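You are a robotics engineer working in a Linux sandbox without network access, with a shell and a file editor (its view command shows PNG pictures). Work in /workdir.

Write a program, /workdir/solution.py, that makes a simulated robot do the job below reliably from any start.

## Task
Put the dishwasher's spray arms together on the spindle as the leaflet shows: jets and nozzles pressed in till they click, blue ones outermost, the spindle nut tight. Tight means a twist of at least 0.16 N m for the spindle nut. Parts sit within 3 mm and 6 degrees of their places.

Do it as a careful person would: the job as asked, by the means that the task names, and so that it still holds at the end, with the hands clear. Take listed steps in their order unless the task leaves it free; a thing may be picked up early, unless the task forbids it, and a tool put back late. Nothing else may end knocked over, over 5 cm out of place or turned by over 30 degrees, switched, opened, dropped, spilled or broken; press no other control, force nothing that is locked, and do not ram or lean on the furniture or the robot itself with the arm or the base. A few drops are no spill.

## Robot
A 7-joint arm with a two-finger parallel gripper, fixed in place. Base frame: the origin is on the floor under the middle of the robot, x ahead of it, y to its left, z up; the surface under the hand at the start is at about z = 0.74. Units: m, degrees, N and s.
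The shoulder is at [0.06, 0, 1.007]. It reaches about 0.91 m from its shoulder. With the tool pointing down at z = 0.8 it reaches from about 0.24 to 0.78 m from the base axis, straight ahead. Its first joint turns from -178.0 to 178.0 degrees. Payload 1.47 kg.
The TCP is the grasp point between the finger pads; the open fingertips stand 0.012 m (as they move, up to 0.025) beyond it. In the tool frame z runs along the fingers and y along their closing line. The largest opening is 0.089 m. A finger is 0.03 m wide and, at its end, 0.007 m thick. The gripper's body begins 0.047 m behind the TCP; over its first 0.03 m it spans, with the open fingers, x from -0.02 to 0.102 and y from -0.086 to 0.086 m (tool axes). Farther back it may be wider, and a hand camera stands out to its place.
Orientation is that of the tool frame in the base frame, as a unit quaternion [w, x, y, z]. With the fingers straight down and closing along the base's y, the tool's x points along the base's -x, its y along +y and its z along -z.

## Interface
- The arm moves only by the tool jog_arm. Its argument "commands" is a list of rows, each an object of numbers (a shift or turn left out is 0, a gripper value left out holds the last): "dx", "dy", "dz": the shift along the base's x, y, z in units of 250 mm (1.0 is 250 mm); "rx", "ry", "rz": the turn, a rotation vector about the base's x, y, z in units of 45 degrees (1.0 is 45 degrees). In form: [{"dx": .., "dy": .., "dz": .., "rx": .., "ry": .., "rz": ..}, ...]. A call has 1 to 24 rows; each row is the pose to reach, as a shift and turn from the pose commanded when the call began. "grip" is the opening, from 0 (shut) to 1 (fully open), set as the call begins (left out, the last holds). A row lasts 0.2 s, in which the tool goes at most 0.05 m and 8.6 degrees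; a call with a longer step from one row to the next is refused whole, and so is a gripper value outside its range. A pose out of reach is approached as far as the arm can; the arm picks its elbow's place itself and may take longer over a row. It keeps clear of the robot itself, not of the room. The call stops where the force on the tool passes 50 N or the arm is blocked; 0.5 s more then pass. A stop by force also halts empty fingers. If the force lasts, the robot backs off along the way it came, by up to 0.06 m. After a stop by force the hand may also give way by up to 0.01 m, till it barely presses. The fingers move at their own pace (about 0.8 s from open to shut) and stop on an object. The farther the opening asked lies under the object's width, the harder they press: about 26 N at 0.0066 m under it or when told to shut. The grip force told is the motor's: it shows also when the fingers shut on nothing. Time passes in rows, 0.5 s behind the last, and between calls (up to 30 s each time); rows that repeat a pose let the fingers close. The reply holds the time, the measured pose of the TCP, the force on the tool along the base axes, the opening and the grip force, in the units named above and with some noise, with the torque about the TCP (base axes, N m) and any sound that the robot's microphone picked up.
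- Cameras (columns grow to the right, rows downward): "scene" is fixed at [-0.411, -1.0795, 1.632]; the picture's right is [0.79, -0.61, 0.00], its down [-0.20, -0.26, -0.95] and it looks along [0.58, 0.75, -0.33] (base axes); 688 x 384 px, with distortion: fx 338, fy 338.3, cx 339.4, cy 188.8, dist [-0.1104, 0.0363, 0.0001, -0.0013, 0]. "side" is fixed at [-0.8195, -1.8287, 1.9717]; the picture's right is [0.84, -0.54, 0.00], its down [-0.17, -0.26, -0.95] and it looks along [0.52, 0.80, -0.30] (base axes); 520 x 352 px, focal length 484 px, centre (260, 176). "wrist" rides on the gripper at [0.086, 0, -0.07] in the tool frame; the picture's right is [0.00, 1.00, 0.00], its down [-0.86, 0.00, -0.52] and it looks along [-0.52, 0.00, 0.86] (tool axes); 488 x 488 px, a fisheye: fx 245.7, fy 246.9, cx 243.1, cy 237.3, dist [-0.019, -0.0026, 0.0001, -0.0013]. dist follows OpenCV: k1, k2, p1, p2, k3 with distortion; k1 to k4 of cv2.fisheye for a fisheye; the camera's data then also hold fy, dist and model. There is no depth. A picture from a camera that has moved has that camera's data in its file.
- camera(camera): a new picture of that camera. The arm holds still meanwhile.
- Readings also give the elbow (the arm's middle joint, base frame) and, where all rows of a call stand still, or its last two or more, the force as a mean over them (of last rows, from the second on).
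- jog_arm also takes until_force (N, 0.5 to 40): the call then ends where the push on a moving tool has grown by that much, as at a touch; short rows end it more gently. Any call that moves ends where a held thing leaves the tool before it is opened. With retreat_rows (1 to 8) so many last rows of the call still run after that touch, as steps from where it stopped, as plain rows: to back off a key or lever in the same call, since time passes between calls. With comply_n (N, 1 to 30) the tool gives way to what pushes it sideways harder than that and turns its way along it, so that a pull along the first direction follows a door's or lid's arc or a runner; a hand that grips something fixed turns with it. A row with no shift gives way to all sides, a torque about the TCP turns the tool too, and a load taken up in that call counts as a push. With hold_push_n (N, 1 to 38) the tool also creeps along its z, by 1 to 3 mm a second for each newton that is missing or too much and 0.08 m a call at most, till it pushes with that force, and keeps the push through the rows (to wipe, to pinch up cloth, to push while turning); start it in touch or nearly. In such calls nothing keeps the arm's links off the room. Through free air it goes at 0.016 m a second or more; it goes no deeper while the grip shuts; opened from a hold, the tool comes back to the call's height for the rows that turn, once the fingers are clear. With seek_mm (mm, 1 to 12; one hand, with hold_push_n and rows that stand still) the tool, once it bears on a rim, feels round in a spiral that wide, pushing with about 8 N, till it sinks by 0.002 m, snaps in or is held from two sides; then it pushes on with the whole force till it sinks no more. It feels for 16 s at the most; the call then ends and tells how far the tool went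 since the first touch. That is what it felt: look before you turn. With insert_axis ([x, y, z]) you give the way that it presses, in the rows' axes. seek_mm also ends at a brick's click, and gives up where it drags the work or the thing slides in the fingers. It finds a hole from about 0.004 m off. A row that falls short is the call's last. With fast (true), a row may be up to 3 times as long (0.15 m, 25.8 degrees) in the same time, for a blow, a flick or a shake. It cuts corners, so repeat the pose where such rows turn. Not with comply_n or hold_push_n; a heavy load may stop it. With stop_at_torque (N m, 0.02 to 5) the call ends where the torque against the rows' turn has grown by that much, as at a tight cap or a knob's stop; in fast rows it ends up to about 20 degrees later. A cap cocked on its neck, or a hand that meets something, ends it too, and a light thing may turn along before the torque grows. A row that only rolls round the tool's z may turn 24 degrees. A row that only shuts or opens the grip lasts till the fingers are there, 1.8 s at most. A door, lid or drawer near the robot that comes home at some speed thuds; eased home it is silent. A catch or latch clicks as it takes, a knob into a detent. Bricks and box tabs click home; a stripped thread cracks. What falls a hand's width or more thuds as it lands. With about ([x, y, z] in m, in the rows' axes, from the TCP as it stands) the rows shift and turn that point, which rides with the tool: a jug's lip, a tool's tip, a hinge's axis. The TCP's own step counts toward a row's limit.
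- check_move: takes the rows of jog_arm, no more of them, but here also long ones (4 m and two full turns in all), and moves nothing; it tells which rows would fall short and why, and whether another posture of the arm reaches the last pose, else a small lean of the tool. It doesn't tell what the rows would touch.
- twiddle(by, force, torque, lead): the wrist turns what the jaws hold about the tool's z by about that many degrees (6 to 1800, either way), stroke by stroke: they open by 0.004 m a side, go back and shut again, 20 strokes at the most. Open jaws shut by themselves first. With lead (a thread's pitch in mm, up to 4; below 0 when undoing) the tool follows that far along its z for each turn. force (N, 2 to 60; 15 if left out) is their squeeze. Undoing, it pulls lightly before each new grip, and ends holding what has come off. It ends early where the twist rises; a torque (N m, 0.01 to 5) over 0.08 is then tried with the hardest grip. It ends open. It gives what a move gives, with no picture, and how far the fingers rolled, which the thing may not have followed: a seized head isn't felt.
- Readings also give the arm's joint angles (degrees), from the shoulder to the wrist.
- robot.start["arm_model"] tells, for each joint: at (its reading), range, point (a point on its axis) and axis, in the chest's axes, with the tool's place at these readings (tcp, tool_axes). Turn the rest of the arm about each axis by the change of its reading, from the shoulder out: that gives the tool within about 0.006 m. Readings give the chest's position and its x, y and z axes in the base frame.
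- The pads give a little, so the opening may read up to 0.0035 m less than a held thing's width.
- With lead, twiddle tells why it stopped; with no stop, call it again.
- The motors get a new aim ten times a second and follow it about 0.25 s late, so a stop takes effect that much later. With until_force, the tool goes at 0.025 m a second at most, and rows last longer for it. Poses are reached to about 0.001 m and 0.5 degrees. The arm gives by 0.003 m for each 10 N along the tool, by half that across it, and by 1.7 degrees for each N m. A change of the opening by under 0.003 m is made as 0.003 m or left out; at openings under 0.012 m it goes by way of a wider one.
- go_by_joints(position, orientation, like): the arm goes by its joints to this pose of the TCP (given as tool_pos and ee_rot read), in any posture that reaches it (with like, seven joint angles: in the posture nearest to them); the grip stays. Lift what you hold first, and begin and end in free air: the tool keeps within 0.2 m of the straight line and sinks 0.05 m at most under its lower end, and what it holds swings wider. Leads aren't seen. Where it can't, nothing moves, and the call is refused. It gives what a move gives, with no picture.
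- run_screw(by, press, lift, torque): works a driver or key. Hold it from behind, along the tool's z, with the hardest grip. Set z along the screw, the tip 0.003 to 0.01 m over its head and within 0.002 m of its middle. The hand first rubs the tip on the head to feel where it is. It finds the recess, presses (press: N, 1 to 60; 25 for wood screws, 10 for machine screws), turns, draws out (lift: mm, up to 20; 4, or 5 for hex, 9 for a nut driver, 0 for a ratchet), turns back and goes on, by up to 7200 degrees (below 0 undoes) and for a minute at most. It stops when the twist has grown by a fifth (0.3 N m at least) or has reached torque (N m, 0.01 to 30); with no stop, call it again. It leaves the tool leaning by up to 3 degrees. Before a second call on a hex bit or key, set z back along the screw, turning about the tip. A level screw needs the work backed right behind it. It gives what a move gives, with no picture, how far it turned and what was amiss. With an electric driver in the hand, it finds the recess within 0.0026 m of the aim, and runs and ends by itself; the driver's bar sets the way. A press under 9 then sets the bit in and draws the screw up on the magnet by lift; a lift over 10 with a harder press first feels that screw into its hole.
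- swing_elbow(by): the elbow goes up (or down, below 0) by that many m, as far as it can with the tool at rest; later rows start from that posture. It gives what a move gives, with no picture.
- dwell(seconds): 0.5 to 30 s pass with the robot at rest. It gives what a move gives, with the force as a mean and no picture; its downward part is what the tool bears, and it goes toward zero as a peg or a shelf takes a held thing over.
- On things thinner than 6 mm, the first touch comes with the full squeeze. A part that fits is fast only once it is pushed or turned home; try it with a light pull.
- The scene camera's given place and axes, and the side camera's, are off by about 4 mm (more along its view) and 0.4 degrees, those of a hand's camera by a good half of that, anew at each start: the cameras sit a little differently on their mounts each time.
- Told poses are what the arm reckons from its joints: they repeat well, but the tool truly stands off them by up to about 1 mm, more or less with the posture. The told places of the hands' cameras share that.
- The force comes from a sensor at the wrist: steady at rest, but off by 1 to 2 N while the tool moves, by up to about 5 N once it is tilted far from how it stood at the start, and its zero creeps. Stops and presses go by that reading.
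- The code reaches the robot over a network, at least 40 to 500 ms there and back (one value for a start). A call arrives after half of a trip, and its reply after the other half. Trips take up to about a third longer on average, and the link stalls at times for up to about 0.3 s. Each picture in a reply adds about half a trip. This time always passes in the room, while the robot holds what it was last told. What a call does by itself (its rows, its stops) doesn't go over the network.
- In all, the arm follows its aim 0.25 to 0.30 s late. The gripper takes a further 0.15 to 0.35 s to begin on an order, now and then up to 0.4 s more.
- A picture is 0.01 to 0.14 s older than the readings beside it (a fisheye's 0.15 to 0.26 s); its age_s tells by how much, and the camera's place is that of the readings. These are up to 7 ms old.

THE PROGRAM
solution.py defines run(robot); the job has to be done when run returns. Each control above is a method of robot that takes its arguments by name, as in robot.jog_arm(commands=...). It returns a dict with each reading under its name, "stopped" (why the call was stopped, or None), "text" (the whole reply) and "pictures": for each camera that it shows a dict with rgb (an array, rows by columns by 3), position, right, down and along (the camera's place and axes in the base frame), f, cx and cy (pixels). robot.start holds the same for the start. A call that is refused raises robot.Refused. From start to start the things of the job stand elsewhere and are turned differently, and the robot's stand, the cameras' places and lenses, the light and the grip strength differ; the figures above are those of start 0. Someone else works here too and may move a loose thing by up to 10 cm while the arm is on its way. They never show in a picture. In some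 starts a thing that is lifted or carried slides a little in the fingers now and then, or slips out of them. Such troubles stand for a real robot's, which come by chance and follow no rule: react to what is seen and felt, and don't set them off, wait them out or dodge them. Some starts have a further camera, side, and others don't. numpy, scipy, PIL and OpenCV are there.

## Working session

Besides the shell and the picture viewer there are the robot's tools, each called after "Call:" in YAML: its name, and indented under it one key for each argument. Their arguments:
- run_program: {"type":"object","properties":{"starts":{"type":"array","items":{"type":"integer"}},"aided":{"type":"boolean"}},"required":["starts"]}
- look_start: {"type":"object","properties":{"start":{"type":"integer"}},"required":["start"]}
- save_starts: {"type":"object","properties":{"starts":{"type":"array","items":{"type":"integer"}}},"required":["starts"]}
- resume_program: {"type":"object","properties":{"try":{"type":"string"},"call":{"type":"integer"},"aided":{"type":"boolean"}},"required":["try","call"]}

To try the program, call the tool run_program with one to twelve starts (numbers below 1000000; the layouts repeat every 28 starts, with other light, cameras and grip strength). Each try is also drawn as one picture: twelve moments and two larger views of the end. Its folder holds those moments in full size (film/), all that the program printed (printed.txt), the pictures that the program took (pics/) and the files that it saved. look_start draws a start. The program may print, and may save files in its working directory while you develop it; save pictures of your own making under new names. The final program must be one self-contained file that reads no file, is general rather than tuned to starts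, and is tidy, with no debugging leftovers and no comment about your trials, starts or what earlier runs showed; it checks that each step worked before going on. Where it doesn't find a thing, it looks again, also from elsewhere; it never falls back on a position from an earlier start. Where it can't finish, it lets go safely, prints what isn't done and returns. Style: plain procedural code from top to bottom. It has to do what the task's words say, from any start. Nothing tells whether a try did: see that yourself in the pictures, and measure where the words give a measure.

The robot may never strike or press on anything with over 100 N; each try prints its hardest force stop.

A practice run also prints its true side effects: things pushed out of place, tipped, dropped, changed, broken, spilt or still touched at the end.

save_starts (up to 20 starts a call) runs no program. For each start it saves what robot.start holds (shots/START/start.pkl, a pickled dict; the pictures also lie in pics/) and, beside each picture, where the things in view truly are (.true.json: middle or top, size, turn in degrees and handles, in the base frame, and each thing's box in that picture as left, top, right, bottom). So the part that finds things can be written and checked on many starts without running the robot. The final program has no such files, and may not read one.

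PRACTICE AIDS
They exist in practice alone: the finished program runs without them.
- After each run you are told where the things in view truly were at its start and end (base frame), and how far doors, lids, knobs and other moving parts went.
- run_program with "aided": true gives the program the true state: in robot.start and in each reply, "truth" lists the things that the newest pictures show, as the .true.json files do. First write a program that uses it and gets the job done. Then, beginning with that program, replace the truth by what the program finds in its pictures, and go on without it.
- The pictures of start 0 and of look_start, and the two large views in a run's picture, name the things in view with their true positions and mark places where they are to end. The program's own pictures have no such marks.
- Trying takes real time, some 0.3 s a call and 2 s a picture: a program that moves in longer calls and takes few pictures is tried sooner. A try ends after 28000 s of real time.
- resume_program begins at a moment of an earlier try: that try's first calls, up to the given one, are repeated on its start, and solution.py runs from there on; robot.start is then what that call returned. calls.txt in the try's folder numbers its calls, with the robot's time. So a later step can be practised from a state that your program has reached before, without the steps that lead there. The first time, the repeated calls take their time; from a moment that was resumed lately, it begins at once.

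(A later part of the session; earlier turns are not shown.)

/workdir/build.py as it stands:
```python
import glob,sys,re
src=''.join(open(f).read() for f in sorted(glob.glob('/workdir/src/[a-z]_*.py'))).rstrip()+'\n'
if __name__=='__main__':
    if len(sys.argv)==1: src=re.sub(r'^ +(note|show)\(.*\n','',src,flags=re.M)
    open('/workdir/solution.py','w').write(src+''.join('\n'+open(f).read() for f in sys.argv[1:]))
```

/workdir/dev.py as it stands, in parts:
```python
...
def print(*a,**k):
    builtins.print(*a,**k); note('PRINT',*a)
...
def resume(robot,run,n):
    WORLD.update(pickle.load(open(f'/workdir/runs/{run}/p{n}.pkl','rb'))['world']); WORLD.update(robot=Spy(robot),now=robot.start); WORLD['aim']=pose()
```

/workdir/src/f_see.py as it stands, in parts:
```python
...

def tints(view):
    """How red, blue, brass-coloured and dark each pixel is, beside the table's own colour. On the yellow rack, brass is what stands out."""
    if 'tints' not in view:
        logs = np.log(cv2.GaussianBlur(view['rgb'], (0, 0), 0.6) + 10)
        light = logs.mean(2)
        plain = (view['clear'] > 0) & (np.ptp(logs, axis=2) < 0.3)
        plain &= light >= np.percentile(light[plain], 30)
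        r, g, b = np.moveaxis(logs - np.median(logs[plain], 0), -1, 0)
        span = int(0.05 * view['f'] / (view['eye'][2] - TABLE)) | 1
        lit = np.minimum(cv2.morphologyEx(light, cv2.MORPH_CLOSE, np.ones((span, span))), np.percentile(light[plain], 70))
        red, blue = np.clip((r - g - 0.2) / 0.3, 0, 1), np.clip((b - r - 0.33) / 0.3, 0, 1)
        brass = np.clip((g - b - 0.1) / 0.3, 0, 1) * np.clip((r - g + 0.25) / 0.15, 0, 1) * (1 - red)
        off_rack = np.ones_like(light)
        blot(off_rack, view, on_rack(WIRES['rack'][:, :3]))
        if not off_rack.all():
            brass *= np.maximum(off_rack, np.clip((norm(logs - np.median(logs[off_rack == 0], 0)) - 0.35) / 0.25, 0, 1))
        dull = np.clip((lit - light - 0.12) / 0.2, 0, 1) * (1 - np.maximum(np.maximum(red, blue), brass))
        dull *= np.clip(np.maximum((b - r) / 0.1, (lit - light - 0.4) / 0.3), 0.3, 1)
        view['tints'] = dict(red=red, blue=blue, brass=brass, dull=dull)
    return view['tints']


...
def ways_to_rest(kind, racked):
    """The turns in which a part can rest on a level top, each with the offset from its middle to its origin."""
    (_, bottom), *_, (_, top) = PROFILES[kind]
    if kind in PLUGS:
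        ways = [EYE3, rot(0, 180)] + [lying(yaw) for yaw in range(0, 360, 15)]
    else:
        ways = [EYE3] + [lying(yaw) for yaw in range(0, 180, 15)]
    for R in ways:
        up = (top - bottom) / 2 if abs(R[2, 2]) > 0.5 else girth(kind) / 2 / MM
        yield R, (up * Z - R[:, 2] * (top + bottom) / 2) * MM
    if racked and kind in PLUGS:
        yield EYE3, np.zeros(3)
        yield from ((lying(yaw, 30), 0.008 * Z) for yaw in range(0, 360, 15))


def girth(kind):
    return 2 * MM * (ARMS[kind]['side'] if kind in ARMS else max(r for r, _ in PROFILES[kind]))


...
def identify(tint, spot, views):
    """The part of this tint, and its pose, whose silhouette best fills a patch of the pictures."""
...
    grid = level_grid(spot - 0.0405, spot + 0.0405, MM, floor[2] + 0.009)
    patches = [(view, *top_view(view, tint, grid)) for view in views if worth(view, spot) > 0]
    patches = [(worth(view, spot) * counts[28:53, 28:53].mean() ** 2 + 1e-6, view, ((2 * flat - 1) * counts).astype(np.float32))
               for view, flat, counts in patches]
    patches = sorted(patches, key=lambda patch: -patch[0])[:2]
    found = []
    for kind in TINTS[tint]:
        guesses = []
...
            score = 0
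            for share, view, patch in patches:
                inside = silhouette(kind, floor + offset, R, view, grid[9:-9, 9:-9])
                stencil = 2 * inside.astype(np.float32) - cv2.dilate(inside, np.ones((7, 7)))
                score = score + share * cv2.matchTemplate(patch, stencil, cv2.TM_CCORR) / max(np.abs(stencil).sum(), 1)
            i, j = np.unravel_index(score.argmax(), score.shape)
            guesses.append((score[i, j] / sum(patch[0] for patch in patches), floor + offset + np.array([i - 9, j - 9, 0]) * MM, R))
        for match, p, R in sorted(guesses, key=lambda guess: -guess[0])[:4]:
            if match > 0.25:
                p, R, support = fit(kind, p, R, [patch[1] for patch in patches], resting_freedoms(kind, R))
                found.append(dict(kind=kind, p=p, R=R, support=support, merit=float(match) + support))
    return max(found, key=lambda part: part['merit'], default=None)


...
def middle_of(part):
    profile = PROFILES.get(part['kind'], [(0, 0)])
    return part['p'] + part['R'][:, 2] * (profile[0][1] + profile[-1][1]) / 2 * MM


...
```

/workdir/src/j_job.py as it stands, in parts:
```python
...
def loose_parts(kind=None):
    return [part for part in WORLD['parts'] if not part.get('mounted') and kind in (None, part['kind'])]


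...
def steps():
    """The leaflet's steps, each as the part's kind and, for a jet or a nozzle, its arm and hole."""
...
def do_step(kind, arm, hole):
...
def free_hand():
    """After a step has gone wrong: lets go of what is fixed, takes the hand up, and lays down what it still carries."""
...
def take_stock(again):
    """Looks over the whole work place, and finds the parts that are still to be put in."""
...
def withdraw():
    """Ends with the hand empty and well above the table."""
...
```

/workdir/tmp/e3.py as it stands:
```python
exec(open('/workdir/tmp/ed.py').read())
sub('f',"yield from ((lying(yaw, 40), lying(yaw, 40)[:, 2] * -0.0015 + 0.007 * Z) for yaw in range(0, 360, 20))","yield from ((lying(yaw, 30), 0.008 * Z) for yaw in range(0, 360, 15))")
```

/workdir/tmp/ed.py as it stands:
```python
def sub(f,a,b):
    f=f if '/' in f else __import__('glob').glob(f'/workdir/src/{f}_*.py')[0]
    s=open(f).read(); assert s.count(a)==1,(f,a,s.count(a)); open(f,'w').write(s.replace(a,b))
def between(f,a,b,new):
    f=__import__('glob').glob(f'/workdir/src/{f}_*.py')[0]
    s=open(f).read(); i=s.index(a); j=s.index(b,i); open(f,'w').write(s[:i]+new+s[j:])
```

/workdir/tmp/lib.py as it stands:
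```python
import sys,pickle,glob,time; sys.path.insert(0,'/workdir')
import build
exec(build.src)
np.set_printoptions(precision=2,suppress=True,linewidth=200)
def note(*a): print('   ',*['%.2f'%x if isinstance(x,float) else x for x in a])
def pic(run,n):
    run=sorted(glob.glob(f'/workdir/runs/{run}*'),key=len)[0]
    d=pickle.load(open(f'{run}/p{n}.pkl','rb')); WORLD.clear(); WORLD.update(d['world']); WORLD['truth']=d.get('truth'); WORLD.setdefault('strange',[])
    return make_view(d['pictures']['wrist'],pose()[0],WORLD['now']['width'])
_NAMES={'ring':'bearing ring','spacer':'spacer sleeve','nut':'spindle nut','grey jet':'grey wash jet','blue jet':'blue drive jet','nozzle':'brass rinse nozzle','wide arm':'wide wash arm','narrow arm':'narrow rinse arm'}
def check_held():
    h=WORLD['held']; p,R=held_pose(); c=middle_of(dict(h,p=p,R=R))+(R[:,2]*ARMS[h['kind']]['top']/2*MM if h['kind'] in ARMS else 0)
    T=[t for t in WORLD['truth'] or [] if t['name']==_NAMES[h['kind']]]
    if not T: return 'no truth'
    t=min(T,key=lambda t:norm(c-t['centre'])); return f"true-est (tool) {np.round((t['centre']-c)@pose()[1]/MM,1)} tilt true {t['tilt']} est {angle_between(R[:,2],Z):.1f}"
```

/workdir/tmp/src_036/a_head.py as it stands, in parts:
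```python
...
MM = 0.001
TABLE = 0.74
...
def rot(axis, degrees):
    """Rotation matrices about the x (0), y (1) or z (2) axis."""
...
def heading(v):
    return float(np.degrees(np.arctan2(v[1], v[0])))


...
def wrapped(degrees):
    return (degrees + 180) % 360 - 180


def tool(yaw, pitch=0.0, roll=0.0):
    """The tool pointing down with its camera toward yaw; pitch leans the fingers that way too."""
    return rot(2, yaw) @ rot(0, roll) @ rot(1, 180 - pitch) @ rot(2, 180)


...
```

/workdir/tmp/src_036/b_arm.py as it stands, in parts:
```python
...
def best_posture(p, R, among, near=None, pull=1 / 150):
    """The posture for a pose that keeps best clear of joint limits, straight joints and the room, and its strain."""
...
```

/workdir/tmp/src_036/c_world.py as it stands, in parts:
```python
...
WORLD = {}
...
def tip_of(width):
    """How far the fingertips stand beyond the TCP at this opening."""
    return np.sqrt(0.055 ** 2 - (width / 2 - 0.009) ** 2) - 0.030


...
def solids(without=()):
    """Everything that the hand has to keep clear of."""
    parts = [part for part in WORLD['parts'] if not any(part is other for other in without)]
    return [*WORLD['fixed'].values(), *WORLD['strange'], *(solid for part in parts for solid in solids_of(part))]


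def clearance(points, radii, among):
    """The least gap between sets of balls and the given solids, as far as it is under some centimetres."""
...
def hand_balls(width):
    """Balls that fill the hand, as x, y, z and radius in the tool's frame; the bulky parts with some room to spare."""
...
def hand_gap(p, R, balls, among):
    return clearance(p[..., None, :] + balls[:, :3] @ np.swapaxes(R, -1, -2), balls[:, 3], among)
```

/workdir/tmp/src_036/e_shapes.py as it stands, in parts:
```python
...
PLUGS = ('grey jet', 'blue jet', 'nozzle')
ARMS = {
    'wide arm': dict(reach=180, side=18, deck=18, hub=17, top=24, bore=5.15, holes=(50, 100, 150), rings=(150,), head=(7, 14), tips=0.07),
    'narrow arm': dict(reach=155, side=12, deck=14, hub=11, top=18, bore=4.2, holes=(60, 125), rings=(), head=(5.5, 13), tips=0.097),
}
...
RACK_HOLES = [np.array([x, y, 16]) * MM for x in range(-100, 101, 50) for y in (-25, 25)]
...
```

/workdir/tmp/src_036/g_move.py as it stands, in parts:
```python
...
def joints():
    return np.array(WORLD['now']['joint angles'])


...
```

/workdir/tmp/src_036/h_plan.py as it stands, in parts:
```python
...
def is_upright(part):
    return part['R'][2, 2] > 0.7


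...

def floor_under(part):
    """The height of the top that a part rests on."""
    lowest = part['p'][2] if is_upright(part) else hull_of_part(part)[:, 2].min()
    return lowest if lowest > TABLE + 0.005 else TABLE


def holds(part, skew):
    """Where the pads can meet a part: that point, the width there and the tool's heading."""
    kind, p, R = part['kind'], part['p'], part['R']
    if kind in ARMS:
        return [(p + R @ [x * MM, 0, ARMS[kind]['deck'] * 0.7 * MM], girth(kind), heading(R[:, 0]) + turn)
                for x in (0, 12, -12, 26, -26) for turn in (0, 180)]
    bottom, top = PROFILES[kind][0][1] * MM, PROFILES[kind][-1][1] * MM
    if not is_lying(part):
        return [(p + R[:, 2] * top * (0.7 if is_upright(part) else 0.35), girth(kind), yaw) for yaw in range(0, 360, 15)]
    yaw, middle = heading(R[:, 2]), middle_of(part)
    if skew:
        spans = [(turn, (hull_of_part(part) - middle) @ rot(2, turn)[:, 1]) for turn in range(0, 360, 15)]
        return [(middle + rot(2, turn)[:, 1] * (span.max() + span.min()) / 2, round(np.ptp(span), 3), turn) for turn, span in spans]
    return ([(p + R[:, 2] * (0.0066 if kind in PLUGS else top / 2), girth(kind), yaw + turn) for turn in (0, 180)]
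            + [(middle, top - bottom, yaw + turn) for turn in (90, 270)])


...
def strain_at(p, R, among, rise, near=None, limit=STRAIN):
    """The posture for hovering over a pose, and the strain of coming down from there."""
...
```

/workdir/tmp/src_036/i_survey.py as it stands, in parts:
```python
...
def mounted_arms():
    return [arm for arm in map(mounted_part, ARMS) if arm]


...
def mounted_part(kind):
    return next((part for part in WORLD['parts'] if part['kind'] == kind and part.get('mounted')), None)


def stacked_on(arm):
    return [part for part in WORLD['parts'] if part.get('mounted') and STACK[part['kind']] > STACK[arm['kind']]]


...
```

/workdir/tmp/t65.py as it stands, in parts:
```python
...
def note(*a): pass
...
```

```bash
cd /workdir && cat > tmp/e4.py <<'EOF'
exec(open('/workdir/tmp/ed.py').read())
sub('f',"""    racked = clearance(spot[None], 0, [WORLD['fixed']['rack']]) < 0
    floor = np.r_[spot[:2], TABLE + racked * RACK_HOLES[0][2]]
""","""    floor = np.r_[spot[:2], top_under(spot)]
""")
sub('f',"for R, offset in ways_to_rest(kind, racked):","for R, offset in ways_to_rest(kind, floor[2] > TABLE):")
sub('f',"""def tints(view):""","""def top_under(spot):
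    \"\"\"The height of the table, or of the rack, under a spot.\"\"\"
    rack = WORLD['fixed']['rack']
    return TABLE + RACK_HOLES[0][2] * (clearance(np.r_[spot[:2], rack[0][2]][None], 0, [rack]) < 0)


def tints(view):""")
between('h',"def floor_under(part):","def holds(","""def floor_under(part):
    \"\"\"The height that the fingertips have to stay above: that of the top under a part, or of a standing jet's collar.\"\"\"
    return max(top_under(middle_of(part)), part['p'][2] * (part['kind'] in PLUGS and is_upright(part)))


""")
sub('f','''"""The turns in which a part can rest on a level top, each with the offset from its middle to its origin."""''','''"""The turns in which a part can rest on a level top or in the rack's holes, each with the offset from its middle to its origin."""''')
EOF
python3 tmp/e4.py; cat exp.py; sed -n 927,975p runs/036_start63/log.txt | cut -c1-200
```

```text
def run(robot):
    note('cwd')
    resume(robot,'028_start23',47)
    line(pose()[0]+0.08*Z)
    grip(0)
    others=[s for s in solids() if s is not WORLD['fixed']['table']]
    for pitch,roll in ((88,20),(88,40),(88,65),(88,-30),(96,0),(104,0),(96,40)):
        best=None
        for x in np.arange(0.6,0.8,0.02):
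          for y in np.arange(-0.42,0.42,0.02):
            for dy in (-30,-15,0,15,30):
              R=tool(np.degrees(np.arctan2(y,x))+dy,pitch)@rot(2,roll); p=np.array([x,y,0.785+max(pitch-90,0)*0.003])
              g=hand_gap(p-0.03*Z,R,hand_balls(0),others)
              if g>0.012 and (best is None or g>best[0]):
                q,s=best_posture(p,R,solids())
                if s<7: best=(g,p,R,s)
        if not best: print('none',pitch); continue
        g,p,R,s=best; print(pitch,roll,g,p,s)
        travel(p+0.06*Z,R)
        r0=command('dwell',seconds=1)
        try: line(p-0.03*Z,R,step=0.002,until_force=4)
        except Trouble as t: print(t,pose()[0])
        z=pose()[0]
        for dz in (0.001,0.002,0.003,0.004,0.005,0.006):
            command('jog_arm',(z-dz*Z,R),commands=[row(z-dz*Z-WORLD['aim'][0])]*4)
            r=WORLD['now']; F=np.array(r['wrist_force'])-r0['wrist_force']; M=np.array(r['moment'])-r0['moment']
            if F[2]>2:
                h=TABLE-r['tool_pos'][2]
                rel=np.array([(h*F[0]-M[1])/F[2],(M[0]+h*F[1])/F[2],h])
                print('  ',np.array(r['tool_pos'])*1e3,F,M,'tool',rel@pose()[1]/MM)
            if F[2]>6: break
        line(pose()[0]+0.07*Z)
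    TAKE nozzle [702.81 239.21 747.39] axis [ 0.89 -0.46 -0.03] tool [ 0. -0. -1.] total 1.16 False
651 1265s grip<take<fetch  [760.1 -29.1 892.8] e[ 0.3 -0.7 -0.2] F[0.2, 1.1, 0.3] w29.4  ['stops so far: 4, the hardest at 50 N']
652 1266s line<travel<take  [ 760.1  -29.  1000.4] e[-0.   0.1  0.4] F[0.1, 1.2, 0.3] w29.4  ['stops so far: 4, the hardest at 50 N']
653 1269s by_joints<travel<take  [716.3 233.  860.2] e[0.1 0.7 0.2] F[0.2, 0.9, 0.3] w29.4  ['stops so far: 4, the hardest at 50 N'] q[ 14.  56.  12.  52. -11.  74.  51.]
654 1270s line<travel<take  [716.2 232.9 826.5] e[-0.   0.6  0.5] F[-0.1, 1.3, 0.4] w29.4  ['stops so far: 4, the hardest at 50 N']
655 PIC look<take<fetch cpu 205
656 1272s line<take<fetch  [716.6 232.6 800.8] e[ 0.4  0.1 -0.2] F[0.1, 0.7, 0.4] w29.4  ['stops so far: 4, the hardest at 50 N']
657 1275s line<take<fetch {'until_force': 5} [716.6 232.6 766.4] e[0.4 0.1 0.4] F[0.5, 1.1, 0.3] w29.4  ['stops so far: 4, the hardest at 50 N']
658 PIC look<take<fetch cpu 206
    beside 0.77 [ 0.42 -0.28  0.81] 0.23
659 1276s grip<take<fetch  [716.6 232.7 766.7] e[0.4 0.2 0.7] F[0.4, 0.9, 0.6] w14.7  ['stops so far: 4, the hardest at 50 N']
660 1280s line<take<fetch {'until_force': 15} [716.5 233.2 826.5] e[0.3 0.7 0.5] F[0.3, 1.0, 0.2] w14.7  ['stops so far: 4, the hardest at 50 N']
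661 1282s line<travel<hover  [717.  234.1 860.4] e[0.5 0.9 0.4] F[0.4, 0.8, -0.1] w14.7  ['stops so far: 4, the hardest at 50 N']
662 1284s by_joints<travel<hover  [708.3  86.3 868.8] e[  81.3  364.  -191.2] F[1.4, 0.0, 0.0] w0.0 the held thing left the tool; the commanded pose is now the measured one ['stops so far: 4, the hard
    PRINT nozzle: the held thing left the tool; the commanded pose is now the measured one
663 1286s free_hand<run<run {'seconds': 1} [709.1  88.1 868.6] e F[0.3, 0.9, 0.7] w0.0  ['stops so far: 4, the hardest at 50 N']
664 1288s line<free_hand<run  [708.6  88.1 898.9] e[-0.5  0.   0.3] F[0.2, 1.0, 0.3] w0.0  ['stops so far: 4, the hardest at 50 N']
665 1289s line<travel<look_at_arms  [708.1  88.1 940.7] e[-0.5  0.   0.7] F[0.3, 1.0, 0.5] w0.0  ['stops so far: 4, the hardest at 50 N']
666 1292s by_joints<travel<look_at_arms  [ 606.5 -154.3  971.1] e[0.5 0.4 0.4] F[0.4, 0.9, 0.6] w0.0  ['stops so far: 4, the hardest at 50 N'] q[-19.   9.   2. 110.   5.  47. -20.]
667 1294s grip<look_at_arms<take_stock  [ 606.  -154.5  970.7] e[0.  0.2 0. ] F[0.2, 1.0, 0.5] w89.0  ['stops so far: 4, the hardest at 50 N']
668 PIC look<look_at_arms<take_stock cpu 207
    arm narrow arm 0.77 [0.01 0.22 0.87] 59.17 [-1.23  0.36]
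    arm wide arm 0.74 [-0.24  0.42  0.51] 90.27 [ 0.26 -0.08]
669 1296s grip<scan<take_stock  [ 606.1 -154.4  970.7] e[0.1 0.3 0. ] F[0.1, 1.1, 0.4] w89.0  ['stops so far: 4, the hardest at 50 N']
670 1298s by_joints<travel<scan  [ 666.  -419.8  940.6] e[ 0.   0.2 -0.1] F[0.2, 0.9, 0.7] w89.0  ['stops so far: 4, the hardest at 50 N'] q[-35.  51.  -4.  49.  13.  68. -41.]
671 PIC look<scan<take_stock cpu 207
672 1300s line<scan<take_stock  [ 665.4 -234.   940.6] e[-0.6  0.7 -0.1] F[0.1, 1.0, 0.7] w89.0  ['stops so far: 4, the hardest at 50 N']
673 PIC look<scan<take_stock cpu 207
674 1303s line<scan<take_stock  [665.9 -14.5 941.2] e[-0.1  0.2  0.5] F[0.2, 1.0, 0.5] w89.0  ['stops so far: 4, the hardest at 50 N']
675 PIC look<scan<take_stock cpu 207
676 1305s line<scan<take_stock  [666.3 185.4 940.9] e[0.3 0.1 0.2] F[0.2, 1.1, 0.5] w89.0  ['stops so far: 4, the hardest at 50 N']
677 PIC look<scan<take_stock cpu 207
678 1308s line<scan<take_stock  [470.8 185.  937.5] e[ 0.1 -0.3  0.1] F[0.5, 0.9, 0.7] w89.0  ['stops so far: 4, the hardest at 50 N']
679 PIC look<scan<take_stock cpu 207
680 1310s line<scan<take_stock  [470.6 -15.1 937.1] e[-0.1 -0.4 -0.3] F[0.1, 1.1, 0.4] w89.0  ['stops so far: 4, the hardest at 50 N']
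681 PIC look<scan<take_stock cpu 207
682 1312s line<scan<take_stock  [ 470.8 -235.1  938.1] e[ 0.1 -0.4  0.7] F[0.5, 0.9, 0.7] w89.0  ['stops so far: 4, the hardest at 50 N']
683 PIC look<scan<take_stock cpu 207
684 1314s line<scan<take_stock  [ 470.8 -420.5  936.8] e[ 0.1 -0.5 -0.6] F[0.2, 1.1, 0.3] w89.0  ['stops so far: 4, the hardest at 50 N']
685 PIC look<scan<take_stock cpu 207
    nut [-220.  -20.    9.] Rz 1.00 m 1.52
    STEP ('nozzle', 'narrow arm', array([-0.12,  0.  ,  0.01]))
686 1321s by_joints<travel<look_at_arms  [ 606.1 -154.6  970.6] e[ 0.1  0.1 -0.1] F[0.6, 0.4, 0.5] w89.0  ['stops so far: 4, the hardest at 50 N'] q[  3.   9. -21. 110.  10.  47. -24.]
687 1322s grip<look_at_arms<press_in  [ 606.2 -154.9  970.8] e[ 0.2 -0.2  0.1] F[0.4, 1.0, 0.4] w89.0  ['stops so far: 4, the hardest at 50 N']
688 PIC look<look_at_arms<press_in cpu 211
    arm narrow arm 0.78 [-0.07 -0.01  0.24] 59.21 [-1.25  0.09]
    arm wide arm 0.75 [-0.35  0.17  0.32] 90.24 [ 0.31 -0.01]
    proud nozzle 0.21 [ 0.74 -0.44  8.44]
    PRINT nozzle: no nozzle is to be seen
```

```bash
cd /workdir && cat > tmp/mkexp.sh <<'EOF'
#!/bin/bash
# usage: mkexp.sh RUN N known [nsteps]
cat > /workdir/exp.py <<EOT
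def run(robot):
    note('cwd')
    resume(robot,'$1',$2)
    todo, known = steps()[-len(WORLD['todo']):], $3
    stop=max(len(todo)-${4:-99},0)
    while len(todo)>stop and WORLD['failures'] < 8:
        try:
            if WORLD['failures']:
                free_hand()
            if not known:
                take_stock(max(WORLD['failures'] - 1, 0))
                known = True
            note('STEP', todo[0])
            do_step(*todo[0])
            todo.pop(0)
            WORLD.update(failures=0, clicked=False, todo=[step[0] for step in todo])
        except (Trouble, ValueError) as trouble:
            print(f'{todo[0][0]}: {trouble}')
            WORLD['failures'] += 1
            known = False
    withdraw()
EOT
cd /workdir && python3 build.py dev.py exp.py
EOF
chmod +x tmp/mkexp.sh; tmp/mkexp.sh 036_start63 668 False; sed -n 666,670p runs/036_start63/calls.txt | cut -c1-150; (python3 tmp/t65.py 035 036 > tmp/t65.out 2>&1 &)
```

```text
666 1291.6 s go_by_joints
667 1294.3 s jog_arm
668 1294.5 s camera
669 1295.8 s jog_arm
670 1298.0 s go_by_joints
```

```bash
cd /workdir && for s in 61 71 72; do echo == $s; grep -n "PRINT\|TAKE" runs/036_start$s/log.txt | cut -c1-170 | grep -B2 -A1 PRINT; done
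```

```text
== 61
47:    TAKE ring [ 551.7 -263.5  744.9] axis [0. 0. 1.] tool [ 0.62  0.   -0.79] total 3.40 False
75:    PRINT ring: the ring sticks on the spindle
126:    TAKE ring [460.19 -45.26 744.91] axis [0. 0. 1.] tool [ 0.59  0.16 -0.79] total 4.70 False
== 71
46:    PRINT ring: no ring is to be seen
83:    PRINT ring: no ring is to be seen
127:    TAKE ring [ 693.91 -273.69  744.99] axis [0. 0. 1.] tool [ 0.62  0.   -0.79] total 3.25 False
138:    PRINT ring: the ring is no longer where it was
178:    TAKE ring [ 718.98 -198.5   744.96] axis [0. 0. 1.] tool [ 0.54  0.54 -0.64] total 5.36 False
== 72
146:    TAKE blue jet [759.12 100.49 749.15] axis [-0.87  0.49 -0.01] tool [ 0.  0. -1.] total 0.51 True
164:    TAKE nozzle [792.61  47.64 747.61] axis [-1.   -0.03 -0.02] tool [ 0.42  0.01 -0.91] total 2.30 False
175:    PRINT wide arm: stopped in row 3: the held thing left the tool; the commanded pose is now the measured one
212:    TAKE nozzle [683.37  44.17 751.47] axis [ 0. -0. -1.] tool [ 0.  0. -1.] total 0.07 False
229:    PRINT wide arm: something has been put in the way
279:    TAKE wide arm [ 468.66 -149.78  740.34] axis [0. 0. 1.] tool [-0.55  0.53 -0.64] total 2.14 False
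--
648:    TAKE nozzle [683.54 293.13 747.4 ] axis [ 0.82 -0.57  0.  ] tool [ 0. -0. -1.] total 1.93 False
687:    TAKE nozzle [ 407.15 -222.43  751.61] axis [ 0. -0. -1.] tool [ 0.  0. -1.] total 0.13 False
706:    PRINT nozzle: something has been put in the way
746:    TAKE nozzle [ 372.8  -323.88  751.52] axis [ 0. -0. -1.] tool [ 0.  0. -1.] total 0.17 False
--
793:    TAKE nozzle [ 400.6  -385.3   748.15] axis [ 0.86 -0.52 -0.  ] tool [ 0. -0. -1.] total 0.86 False
831:    TAKE nozzle [ 420.95 -325.69  758.82] axis [ 1.   -0.01 -0.  ] tool [ 0. -0. -1.] total 0.10 False
837:    PRINT nozzle: the nozzle is no longer where it was
866:    TAKE nozzle [719.94 237.43 747.8 ] axis [-0.39 -0.92  0.01] tool [-0. -0. -1.] total 0.06 False
```

Call:
resume_program:
  try: "036_start63"
  call: 668
  aided: true

```text
start 63: the program ran to its end; ended at 1568 s after 192 calls; force stops 0; side effects: none; picture: runs/037_start63/film.png
truly, at the start (base frame, m): bearing ring middle [0.705, -0.278, 0.745], turned 98.0 degrees; wide wash arm middle [0.603, -0.186, 0.752], turned -92.0 degrees; spacer sleeve middle [0.562, -0.409, 0.752], turned -74.0 degrees; narrow rinse arm middle [0.81, -0.155, 0.749], turned -90.0 degrees; blue drive jet middle [0.516, 0.212, 0.749], turned 160.0 degrees; grey wash jet middle [0.695, 0.193, 0.749], turned -45.0 degrees; grey wash jet middle [0.703, -0.021, 0.749], turned 165.0 degrees; grey wash jet middle [0.676, -0.065, 0.749], turned -133.0 degrees; blue drive jet middle [0.693, -0.224, 0.749], turned -36.0 degrees; brass rinse nozzle middle [0.702, 0.238, 0.747], turned 139.0 degrees; brass rinse nozzle middle [0.77, -0.112, 0.748], turned -123.0 degrees; brass rinse nozzle middle [0.535, 0.088, 0.747],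 turned 40.0 degrees; brass rinse nozzle middle [0.517, -0.084, 0.747], turned -120.0 degrees; spindle nut middle [0.48, -0.176, 0.749], turned 86.0 degrees
truly, at the end (base frame, m): bearing ring middle [0.7, -0.155, 0.78], turned 115.0 degrees; wide wash arm middle [0.7, -0.155, 0.797], turned -99.0 degrees; spacer sleeve middle [0.7, -0.156, 0.821], turned -42.0 degrees; narrow rinse arm middle [0.7, -0.155, 0.842], turned -115.0 degrees; blue drive jet middle [0.618, -0.028, 0.749], turned 107.0 degrees; grey wash jet middle [0.652, -0.09, 0.749], turned 172.0 degrees; grey wash jet middle [0.708, -0.105, 0.805], turned -158.0 degrees; grey wash jet middle [0.556, -0.13, 0.749], turned -75.0 degrees; grey wash jet middle [0.692, -0.204, 0.805], turned 131.0 degrees; brass rinse nozzle middle [0.646, -0.158, 0.75], turned -92.0 degrees; brass rinse nozzle middle [0.72, -0.01, 0.81], turned 115.0 degrees; brass rinse nozzle middle [0.668, -0.228, 0.748], turned 23.0 degrees; brass rinse nozzle middle [0.726, -0.101, 0.849], turned 129.0 degrees; spindle nut middle [0.48, -0.176, 0.749], turned 86.0 degrees
nozzle: the hand cannot turn the wide arm
nozzle: the hand cannot turn the wide arm
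nozzle: the hand cannot turn the wide arm
nozzle: the hand cannot turn the wide arm
nozzle: the hand cannot turn the wide arm
nozzle: the hand cannot turn the wide arm
nozzle: the hand cannot turn the wide arm
```

```bash
cd /workdir && cat tmp/t65.out; cat tmp/lg.sh; sed -n 46,90p runs/036_start61/log.txt | cut -c1-190
```

```text
035_start105 n=15 maxerr 3.1 minmerit 1.33 strange 15 537 459 469 549 487 499 581 507 485 593 571 585 489 585 503
035_start110 n=15 maxerr 1.5 minmerit 1.47 strange 10 535 459 469 549 487 501 487 489 513 501
035_start40 n=15 maxerr 2.3 minmerit 1.53 strange 16 537 459 595 469 547 487 497 559 483 583 564 573 535 491 591 501
035_start45 n=15 maxerr 1.0 minmerit 1.48 strange 13 537 459 469 549 487 499 563 485 583 571 489 589 501
035_start47 n=15 maxerr 2.3 minmerit 1.33 strange 13 535 459 467 545 485 499 561 485 583 571 489 589 499
035_start48 n=15 maxerr 2.1 minmerit 1.17 strange 14 537 459 547 469 485 501 563 487 587 593 575 491 595 503
035_start50 n=15 maxerr 3.2 minmerit 1.19 strange 14 457 535 467 547 485 499 561 515 487 581 575 489 593 503
035_start52 n=15 maxerr 1.9 minmerit 1.50 strange 10 537 459 597 469 547 485 501 485 491 499
035_start56 n=15 maxerr 2.0 minmerit 1.47 strange 10 537 459 469 547 485 505 483 491 491 503
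035_start57 n=15 maxerr 2.0 minmerit 1.18 strange 15 533 457 589 467 547 485 499 573 485 559 585 589 491 593 501
035_start77 n=15 maxerr 2.3 minmerit 1.38 strange 9 461 539 551 469 487 503 485 491 497
035_start82 n=15 maxerr 1.2 minmerit 1.40 strange 10 459 537 469 547 485 501 483 489 513 501
036_start58 n=15 maxerr 1.6 minmerit 1.41 strange 9 537 459 549 469 485 501 483 485 501
036_start60 n=15 maxerr 1.6 minmerit 1.43 strange 14 539 459 549 471 487 497 571 483 585 587 571 489 591 503
036_start61 n=15 maxerr 2.1 minmerit 1.49 strange 13 537 457 469 547 485 499 575 485 587 573 491 591 501
036_start62 n=15 maxerr 1.7 minmerit 1.55 strange 14 459 581 469 545 487 499 573 487 559 585 575 489 591 499
036_start63 n=15 maxerr 1.5 minmerit 1.46 strange 11 537 457 595 575 469 547 487 499 481 487 501
036_start64 n=15 maxerr 1.8 minmerit 1.61 strange 14 537 459 547 469 487 495 575 483 585 462 573 489 591 499
036_start65 n=15 maxerr 1.3 minmerit 1.55 strange 14 539 459 549 469 485 499 571 485 559 585 575 491 591 501
036_start67 n=15 maxerr 2.8 minmerit 1.36 strange 15 457 537 597 549 469 487 501 573 485 598 583 575 487 589 501
036_start69 n=15 maxerr 1.9 minmerit 1.30 strange 15 537 459 599 549 469 487 497 575 485 563 585 575 491 593 501
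036_start70 n=15 maxerr 2.4 minmerit 1.36 strange 14 537 459 595 469 549 487 497 561 485 581 569 489 589 503
036_start71 n=14 maxerr 3.0 minmerit 1.10 strange 9 537 459 469 547 487 499 469 489 499
036_start72 n=15 maxerr 2.1 minmerit 1.29 strange 14 537 459 551 469 485 499 573 465 585 519 573 489 591 497
#!/bin/bash
# usage: lg.sh RUN from to [width]
awk -v a=$2 -v b=$3 '/^[0-9]+ /{n=$1+0} n>=a&&n<=b' /workdir/runs/$1/log.txt | sed 's/stopped in row \([0-9]*\): touch.*/touch \1/; s/until_force/uf/' | cut -c1-${4:-170}
    STEP ('ring', None, None)
    TAKE ring [ 551.7 -263.5  744.9] axis [0. 0. 1.] tool [ 0.62  0.   -0.79] total 3.40 False
23 51s grip<take<fetch  [ 420.4 -404.9  937.6] e[0.2 0.3 0.2] F[0.1, 0.4, 0.2] w50.0  
24 53s by_joints<travel<take  [ 547.4 -263.7  829.1] e[ 0.6 -0.2 -0.3] F[0.2, -0.2, 0.4] w50.0   q[  16.   26.  -49.  126.   95.   34. -108.]
25 PIC look<take<fetch cpu 14
26 55s line<take<fetch  [ 546.7 -263.6  804.2] e[ 0.3 -0.  -0.2] F[0.4, -0.2, 0.3] w50.0  
27 58s line<take<fetch {'until_force': 5} [ 547.1 -263.5  769. ] e[ 0.7  0.1 -0.4] F[0.5, -0.1, 0.5] w50.0  
28 PIC look<take<fetch cpu 15
    beside 0.87 [-0.03 -0.04  0.23] 0.00
29 61s grip<take<fetch  [ 547.1 -263.7  769.2] e[ 0.7 -0.1 -0.2] F[0.1, 0.1, 0.6] w35.6  
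30 65s line<take<fetch {'until_force': 15} [ 546.2 -264.2  829.4] e[-0.2 -0.6  0. ] F[0.5, -0.2, 0.2] w35.6  
31 67s by_joints<travel<hover  [ 648.2 -105.4 1000.3] e[0.3 1.1 0.3] F[0.0, -0.1, 0.2] w35.6   q[ -2.  10. -18. 109.  47.  48. -84.]
32 69s line<travel<hover  [ 647.9 -106.5  910.9] e[-0. -0. -0.] F[0.3, -0.5, 0.1] w35.6  
33 PIC look<carry<thread_on cpu 15
    held ring [0.69 0.7  0.7  0.64 0.72 0.7  0.66 0.69 0.68 0.68 0.69 0.41] [-0.09 -0.17  0.01] [0.   0.17 0.  ] at [-14.6   -0.17  25.35] [ 61.22   0.01 -79.07]
    true-est (tool) [ 0.  -0.  -0.1] tilt true 0 est 0.0
34 71s line<thread_on<run  [ 648.2 -106.6  902.6] e[ 0.  -0.1 -0.4] F[0.3, -0.4, 0.1] w35.6  
35 73s line<lower<thread_on {'until_force': 7} [ 648.3 -106.9  879.2] e[ 0.1 -0.4 82.8] F[-0.2, -0.5, 0.2] w35.6 stopped in row 8: touch; the commanded pose now lies on the row's line, as fa
    seated [ 0.1  -0.36 75.21]
36 83s bear_down<seek<thread_on {'hold_push_n': 6.1, 'insert_axis': [0, 0, -1], 'seek_mm': 4} [ 648.5 -106.4  868.6] e F[0.4, -0.3, 0.2] w34.8 stopped in row 2: it sank and bears again, or i
37 84s line<lower<thread_on {'until_force': 7} [ 648.5 -106.4  868.4] e[ 0.   0.  72.4] F[0.2, -0.4, 0.3] w34.8 stopped in row 3: touch; the commanded pose now lies on the row's line, as far
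    seated [ 0.4   0.22 64.43]
38 92s bear_down<seek<thread_on {'hold_push_n': 6.1, 'insert_axis': [0, 0, -1], 'seek_mm': 4} [ 648.2 -106.6  862.6] e F[1.0, -0.5, 0.1] w34.8 stopped in row 2: it sank and bears again, or i
39 94s line<lower<thread_on {'until_force': 7} [ 648.1 -106.6  858.9] e[-0.1  0.  63. ] F[1.9, -1.2, -5.1] w34.8 stopped in row 3: touch; the commanded pose now lies on the row's line, as fa
    seated [ 0.12  0.01 54.94]
40 100s bear_down<seek<thread_on {'hold_push_n': 6.1, 'insert_axis': [0, 0, -1], 'seek_mm': 4} [ 648.  -106.7  832.6] e F[-0.3, -0.7, -2.9] w34.8 stopped in row 2: it sank and bears again, o
41 102s line<lower<thread_on {'until_force': 7} [ 648.2 -106.7  830.7] e[ 0.2  0.  34.8] F[-0.9, -0.8, -2.4] w34.8 stopped in row 3: touch; the commanded pose now lies on the row's line, as 
    seated [ 0.61 -0.1  26.79]
42 107s bear_down<seek<thread_on {'hold_push_n': 6.1, 'insert_axis': [0, 0, -1], 'seek_mm': 4} [ 647.5 -106.7  804.8] e F[0.7, -0.4, 0.9] w34.8 stopped in row 2: it sank and bears again, or 
    PRINT ring: the ring sticks on the spindle
43 109s free_hand<run<run {'seconds': 1} [ 647.5 -106.7  804.8] e F[0.1, -0.3, 0.7] w34.8  
44 111s line<free_hand<run  [ 647.5 -107.   834.7] e[ 0.  -0.3 -0.1] F[0.5, -0.3, -0.1] w34.8  
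45 116s line<travel<lay_down  [ 647.4 -107.3  999.4] e[-0.1 -0.3 -0.6] F[0.1, -0.5, 0.2] w34.8  
46 118s by_joints<travel<lay_down  [535.3 -75.2 857.9] e[-0.3 -0.5 -0.7] F[0.3, -0.5, 0.1] w34.8   q[ 54.  16. -71. 134.  62.  43. -96.]
47 120s by_joints<travel<lay_down  [475.8 -60.1 825.2] e[ 0.4 -0.4  0.3] F[0.3, -0.2, -0.1] w34.8   q[  73.   26.  -90.  145.   78.   50. -105.]
48 121s by_joints<travel<lay_down  [456.6 -46.4 860.2] e[-0.  -0.2  0.2] F[0.4, -0.5, 0.1] w34.8   q[  91.   41. -109.  155.   95.   62. -114.]
49 123s line<travel<lay_down  [457.1 -46.4 804. ] e[ 0.5 -0.2  0. ] F[0.0, -0.3, 0.3] w34.8  
50 PIC look<lay_down<free_hand cpu 18
    held ring [0.66 0.79 0.79 0.82 0.78 0.79 0.83 0.78 0.8  0.78 0.78 0.8 ] [-2.43  0.04  0.94] [ 0.05 -0.41  0.04] at [-17.03  -0.13  26.29] [ 61.78   0.12 -78.63]
    true-est (tool) [ 1.7 -0.  -2.7] tilt true 8 est 0.5
51 127s line<lay_down<free_hand {'until_force': 5} [457.3 -47.1 770.1] e[ 0.7 -0.9  3.1] F[-0.2, -0.3, 0.7] w34.8 stopped in row 11: touch; the commanded pose now lies on the row's line, as 
52 128s grip<let_go<lay_down  [457.4 -47.  770.1] e[0.1 0.1 0. ] F[0.0, -0.3, 0.2] w47.2  
53 130s line<lay_down<free_hand  [456.5 -47.  810.4] e[-0.9  0.   0.3] F[0.2, -0.3, 0.2] w47.2  
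54 132s grip<scan<take_stock  [456.7 -46.9 810.3] e[-0.7  0.1  0.2] F[0.1, -0.3, 0.2] w88.8  
55 135s by_joints<travel<scan  [ 616.9 -404.5  940.9] e[ 0.4 -0.4  0.2] F[0.4, -0.1, 0.2] w88.8   q[-24.  38. -21.  73.  26.  61. -51.]
```

```bash
cd /workdir; ls runs/037_start63 | head; head -60 runs/037_start63/log.txt | cut -c1-190; ls tmp/src_036; diff -rq src tmp/src_036
```

```text
calls.txt
film
film.png
log.txt
p100.pkl
p102.pkl
p106.pkl
p11.pkl
p110.pkl
p113.pkl
    cwd
1 1292s free_hand<run<<module> {'seconds': 1} [ 605.7 -154.9  971.5] e F[0.2, 0.8, 0.3] w89.0  
2 1293s by_joints<travel<look_at_arms  [ 605.7 -154.9  971.5] e[-0.3 -0.2  0.8] F[0.3, 0.6, 0.3] w89.0   q[-18.   8.   1. 111.   6.  47. -21.]
3 1294s grip<look_at_arms<take_stock  [ 605.7 -154.9  971.5] e[-0.3 -0.2  0.8] F[0.3, 0.5, 0.2] w89.0  
4 PIC look<look_at_arms<take_stock cpu 2
    arm narrow arm 0.65 [-0.04 -0.07  0.44] 64.56 [-0.33  0.61]
    arm wide arm 0.22 [-1.17  0.49  0.1 ] 86.29 [ 0.34 -0.27]
    arm wide arm 0.57 [0.3  0.04 0.15] 80.52 [0.3  0.04]
5 1296s grip<scan<take_stock  [ 605.7 -154.9  971.5] e[-0.3 -0.2  0.8] F[0.4, 0.4, 0.3] w89.0  
6 1299s by_joints<travel<scan  [ 666.3 -419.8  940.8] e[0.3 0.2 0.1] F[0.2, 1.2, 0.6] w89.0   q[-36.  51.  -2.  49.  11.  68. -41.]
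7 PIC look<scan<take_stock cpu 3
8 1302s line<scan<take_stock  [ 666.  -235.5  941. ] e[ 0.  -0.8  0.3] F[0.2, 0.7, 0.5] w89.0  
9 PIC look<scan<take_stock cpu 3
10 1305s line<scan<take_stock  [665.8 -14.2 940.9] e[-0.2  0.5  0.2] F[0.2, 0.7, 0.2] w89.0  
11 PIC look<scan<take_stock cpu 3
12 1307s line<scan<take_stock  [666.3 185.5 940.3] e[ 0.3  0.2 -0.4] F[0.4, 0.7, 0.2] w89.0  
13 PIC look<scan<take_stock cpu 3
14 1310s line<scan<take_stock  [470.4 184.9 936.7] e[-0.3 -0.4 -0.7] F[0.1, 0.9, 0.6] w89.0  
15 PIC look<scan<take_stock cpu 3
16 1312s line<scan<take_stock  [471.  -15.3 937. ] e[ 0.3 -0.6 -0.4] F[0.1, 1.0, 0.4] w89.0  
17 PIC look<scan<take_stock cpu 3
18 1314s line<scan<take_stock  [ 471.3 -235.2  937.8] e[ 0.6 -0.5  0.4] F[0.3, 0.9, 0.4] w89.0  
19 PIC look<scan<take_stock cpu 3
20 1317s line<scan<take_stock  [ 470.7 -420.8  936.8] e[-0.  -0.8 -0.6] F[0.1, 0.7, 0.6] w89.0  
21 PIC look<scan<take_stock cpu 3
    nut [-221.  -20.    9.] Rz 1.00 m 1.57
    nozzle [-32. -73.   7.] Rz 0.01 m 1.44
    STEP ('nozzle', 'narrow arm', array([-0.12,  0.  ,  0.01]))
22 1324s by_joints<travel<look_at_arms  [ 606.3 -154.7  971.2] e[ 0.3 -0.   0.5] F[0.3, 0.9, 0.6] w89.0   q[  2.   9. -20. 110.  10.  47. -24.]
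23 1325s grip<look_at_arms<move_aside  [ 606.3 -154.7  971.2] e[ 0.3 -0.   0.5] F[0.3, 0.7, 0.8] w89.0  
24 PIC look<look_at_arms<move_aside cpu 8
    arm narrow arm 0.64 [ 0.03 -0.12  0.2 ] 64.56 [-0.24  0.07]
    arm wide arm 0.55 [ 0.12 -0.35  0.22] 80.54 [0.64 0.03]
    PRINT nozzle: the hand cannot turn the wide arm
25 1328s free_hand<run<<module> {'seconds': 1} [ 606.3 -154.7  971.2] e F[0.2, 0.8, 0.7] w89.0  
26 1329s by_joints<travel<look_at_arms  [ 606.3 -154.7  971.2] e[ 0.3 -0.   0.5] F[0.2, 0.6, 0.6] w89.0   q[  2.   9. -20. 110.  10.  47. -24.]
27 1330s grip<look_at_arms<take_stock  [ 606.3 -154.7  971.2] e[ 0.3 -0.   0.5] F[0.4, 0.8, 0.5] w89.0  
28 PIC look<look_at_arms<take_stock cpu 9
    arm narrow arm 0.64 [0.01 0.02 0.48] 64.54 [-0.36  0.28]
    arm wide arm 0.58 [ 0.09 -0.37  0.22] 80.54 [ 0.63 -0.01]
29 1331s grip<scan<take_stock  [ 606.3 -154.7  971.2] e[ 0.3 -0.   0.5] F[0.3, 0.8, 0.6] w89.0  
30 1334s by_joints<travel<scan  [ 674.  -420.2  909.9] e[-0.2 -0.2 -0.8] F[0.2, 1.1, 0.6] w89.0   q[-34.  54.  -6.  49.  15.  66. -42.]
31 PIC look<scan<take_stock cpu 9
32 1335s line<scan<take_stock  [ 712.5 -344.5  911. ] e[0.3 0.2 0.3] F[0.3, 0.7, 0.5] w89.0  
33 PIC look<scan<take_stock cpu 9
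34 1338s line<scan<take_stock  [ 716.  -124.5  911.1] e[0.  0.2 0.4] F[0.1, 1.0, 0.2] w89.0  
35 PIC look<scan<take_stock cpu 9
36 1340s line<scan<take_stock  [716.   65.2 910.4] e[ 0.  -0.1 -0.3] F[0.0, 0.8, 0.2] w89.0  
37 PIC look<scan<take_stock cpu 9
38 1342s line<scan<take_stock  [715.8 245.9 910.3] e[-0.2  0.6 -0.4] F[0.1, 0.8, 0.2] w89.0  
39 PIC look<scan<take_stock cpu 9
40 1345s line<scan<take_stock  [432.4 245.  890.5] e[-0.1 -0.3 -0.3] F[0.2, 0.8, 0.9] w89.0  
41 PIC look<scan<take_stock cpu 9
42 1348s line<scan<take_stock  [432.8  64.8 890.6] e[ 0.3 -0.5 -0.2] F[0.1, 0.9, 0.6] w89.0  
43 PIC look<scan<take_stock cpu 9
44 1350s line<scan<take_stock  [ 432.2 -125.2  890.5] e[-0.3 -0.5 -0.3] F[0.3, 0.9, 0.4] w89.0  
45 PIC look<scan<take_stock cpu 9
46 1353s line<scan<take_stock  [ 432.9 -344.6  891.3] e[0.4 0.1 0.5] F[0.2, 0.6, 0.5] w89.0  
47 PIC look<scan<take_stock cpu 9
48 1355s line<scan<take_stock  [ 432.9 -420.3  891. ] e[ 0.4 -0.3  0.2] F[0.1, 1.0, 0.4] w89.0  
a_head.py
b_arm.py
c_world.py
d_fit.py
e_shapes.py
f_see.py
g_move.py
h_plan.py
i_survey.py
j_job.py
Files src/f_see.py and tmp/src_036/f_see.py differ
Files src/h_plan.py and tmp/src_036/h_plan.py differ
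Files src/j_job.py and tmp/src_036/j_job.py differ
```

View /workdir/runs/037_start63/film.png

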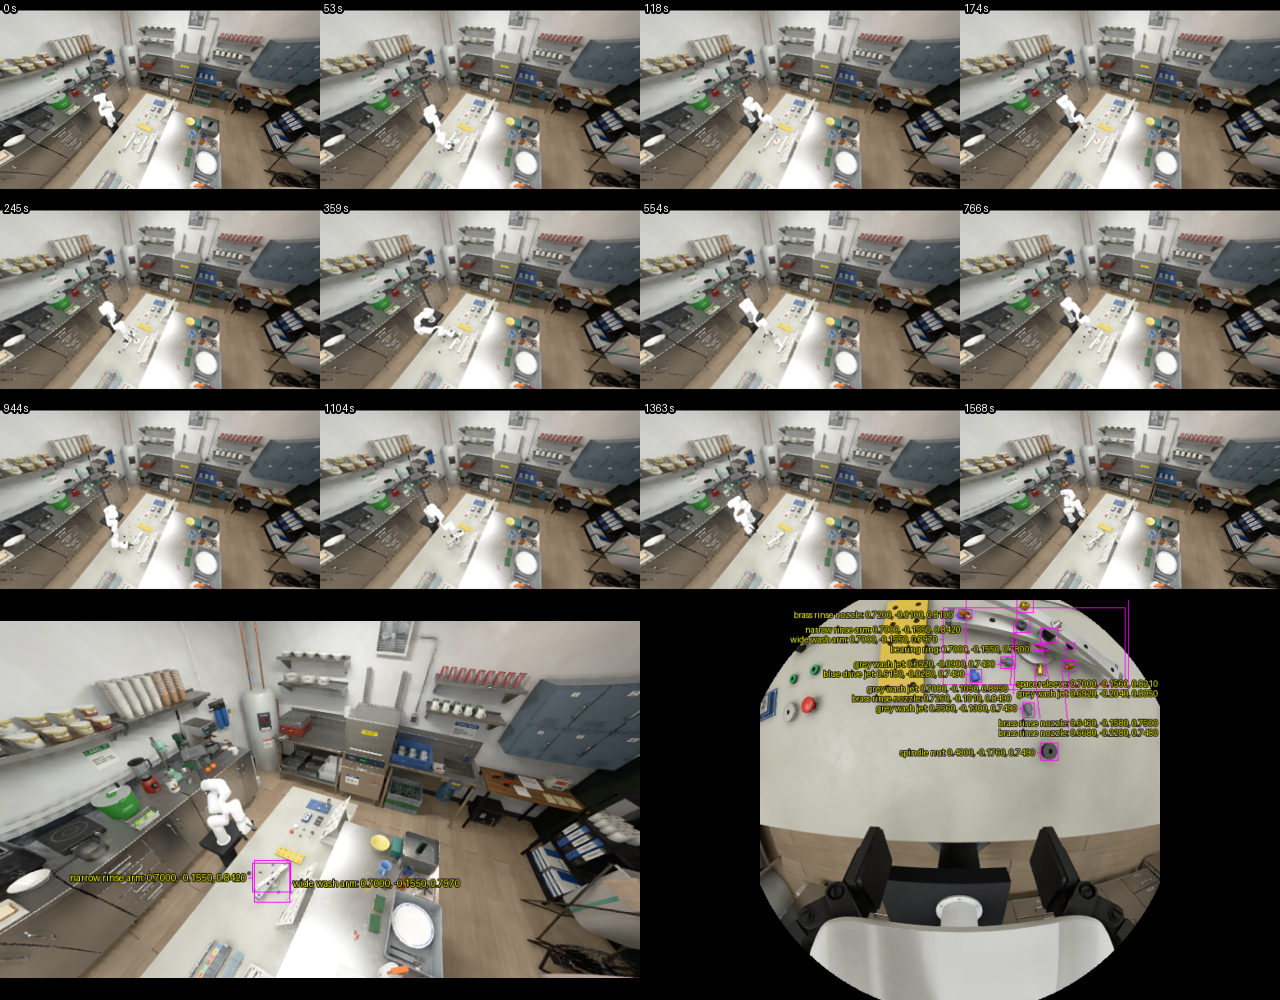

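```bash
cd /workdir && cat tmp/t66.py; cat > tmp/t76.py <<'EOF'
exec(open('/workdir/tmp/lib.py').read())
v=pic('037_start63',24)
WORLD['fixed'].pop('swept',None)
arm=mounted_part('wide arm'); print([(a['kind'],heading(a['R'][:,0]),len(a['filled'])) for a in mounted_arms()], WORLD['spindle'], WORLD['fixed']['leaflet'][0])
part=loose_parts('nozzle')[0]; bearing=heading(middle_of(part)-WORLD['spindle']); print(bearing)
sizes, axle, width = ARMS[arm['kind']], np.r_[arm['p'][:2], 0], girth(arm['kind'])
end = (sizes['reach'] - 20) * MM
among, fixed = solids([arm]), solids([arm, *stacked_on(arm)])
hand, lifts = hand_balls(width + 0.016), np.linspace(0, 0.04, 3)[:, None] * Z
for to in bearing + np.array([90, 60, -60, 45, -45]):
    by = wrapped(2 * (to - heading(arm['R'][:, 0]))) / 2
    sweep = rot(2, np.linspace(0, by, int(abs(by) / 8) + 2))
    print('by',by)
    for x, yaw, pitch in itertools.product((0.11, -0.11, end, -end), (0, 180), (0, 25, -10)):
        R = tool(heading(arm['R'][:, 0]) + yaw, pitch)
        p = arm['p'] + arm['R'] @ [x, 0, 0.008 - sizes['tips'] * (abs(x) - sizes['hub'] * MM)] - R[:, 2] * tip_of(width)
        path, facings = axle + sweep @ (p - axle), sweep @ R
        g1,g2=hand_gap(p + lifts, R, hand, among).min(), hand_gap(path + lifts[:, None], facings, hand, fixed).min()
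        q, strain = strain_at(p, R, among, 0.04, joints())
        final, last = best_posture(path[-1], facings[-1], fixed, q, 1 / 10)
        if abs(by)<45 or g1>0: print('  ',x,yaw,pitch,round(g1*1e3,1),round(g2*1e3,1),round(strain,1),round(last,1))
EOF
python3 tmp/t76.py
```

```text
exec(open('/workdir/tmp/lib.py').read())
class Stop(Exception): pass
def grip(w): 
    f=sys._getframe(1); print('ways',len(f.f_locals['ways']),f.f_locals['path'][[0,-1]]*1e3,min(w[0] for w in f.f_locals['ways'])); raise Stop
for run,n in (('032_start21',886),('032_start27',813)):
    v=pic(run,n); 
    for arm in mounted_arms()[::-1]: measure_arm(arm,[v])
    WORLD['fixed'].pop('swept',None)
    for f in (square_arms,lambda:uncover(mounted_arms()[0])):
        try: f()
        except Stop: pass
        except Trouble as e: print(e)
[('wide arm', 80.51543737424919, 6), ('narrow arm', 64.56165679530153, 3)] [ 0.7  -0.15  0.74] [ 0.93 -0.22  0.87]
-113.70703888525564
by 75.77752374049516
by 45.777523740495155
by -74.22247625950484
by 30.777523740495155
   0.11 0 0 -16.4 48.4 0.0 0.0
   0.11 0 25 -15.7 6.0 0.0 0.0
   0.11 0 -10 -16.6 45.8 0.0 0.0
   0.11 180 0 -16.4 -1.9 0.0 0.0
   0.11 180 25 -15.8 41.9 0.0 0.0
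   0.11 180 -10 -24.0 -24.0 0.0 0.0
   -0.11 0 0 -13.6 -1.9 0.0 inf
   -0.11 0 25 -15.9 41.2 1.6 inf
   -0.11 0 -10 -24.0 -24.0 0.0 0.0
   -0.11 180 0 -13.6 34.9 0.0 inf
   -0.11 180 25 -16.0 6.0 0.0 0.0
   -0.11 180 -10 -14.8 37.6 0.1 inf
   0.16 0 0 -8.4 44.9 0.0 0.0
   0.16 0 25 -21.2 38.4 0.0 0.0
   0.16 0 -10 -3.6 42.3 0.0 0.0
   0.16 180 0 -8.4 38.8 0.0 0.0
   0.16 180 25 -3.1 38.4 0.0 0.0
   0.16 180 -10 -19.6 19.6 0.0 0.0
   -0.16 0 0 -8.7 38.8 0.0 inf
   -0.16 0 25 -2.6 38.4 inf inf
   -0.16 0 -10 -19.1 19.6 0.0 inf
   -0.16 180 0 -8.7 44.9 0.1 inf
   -0.16 180 25 -15.4 38.4 0.0 0.0
   -0.16 180 -10 -3.4 42.3 0.3 inf
by -59.222476259504845
```

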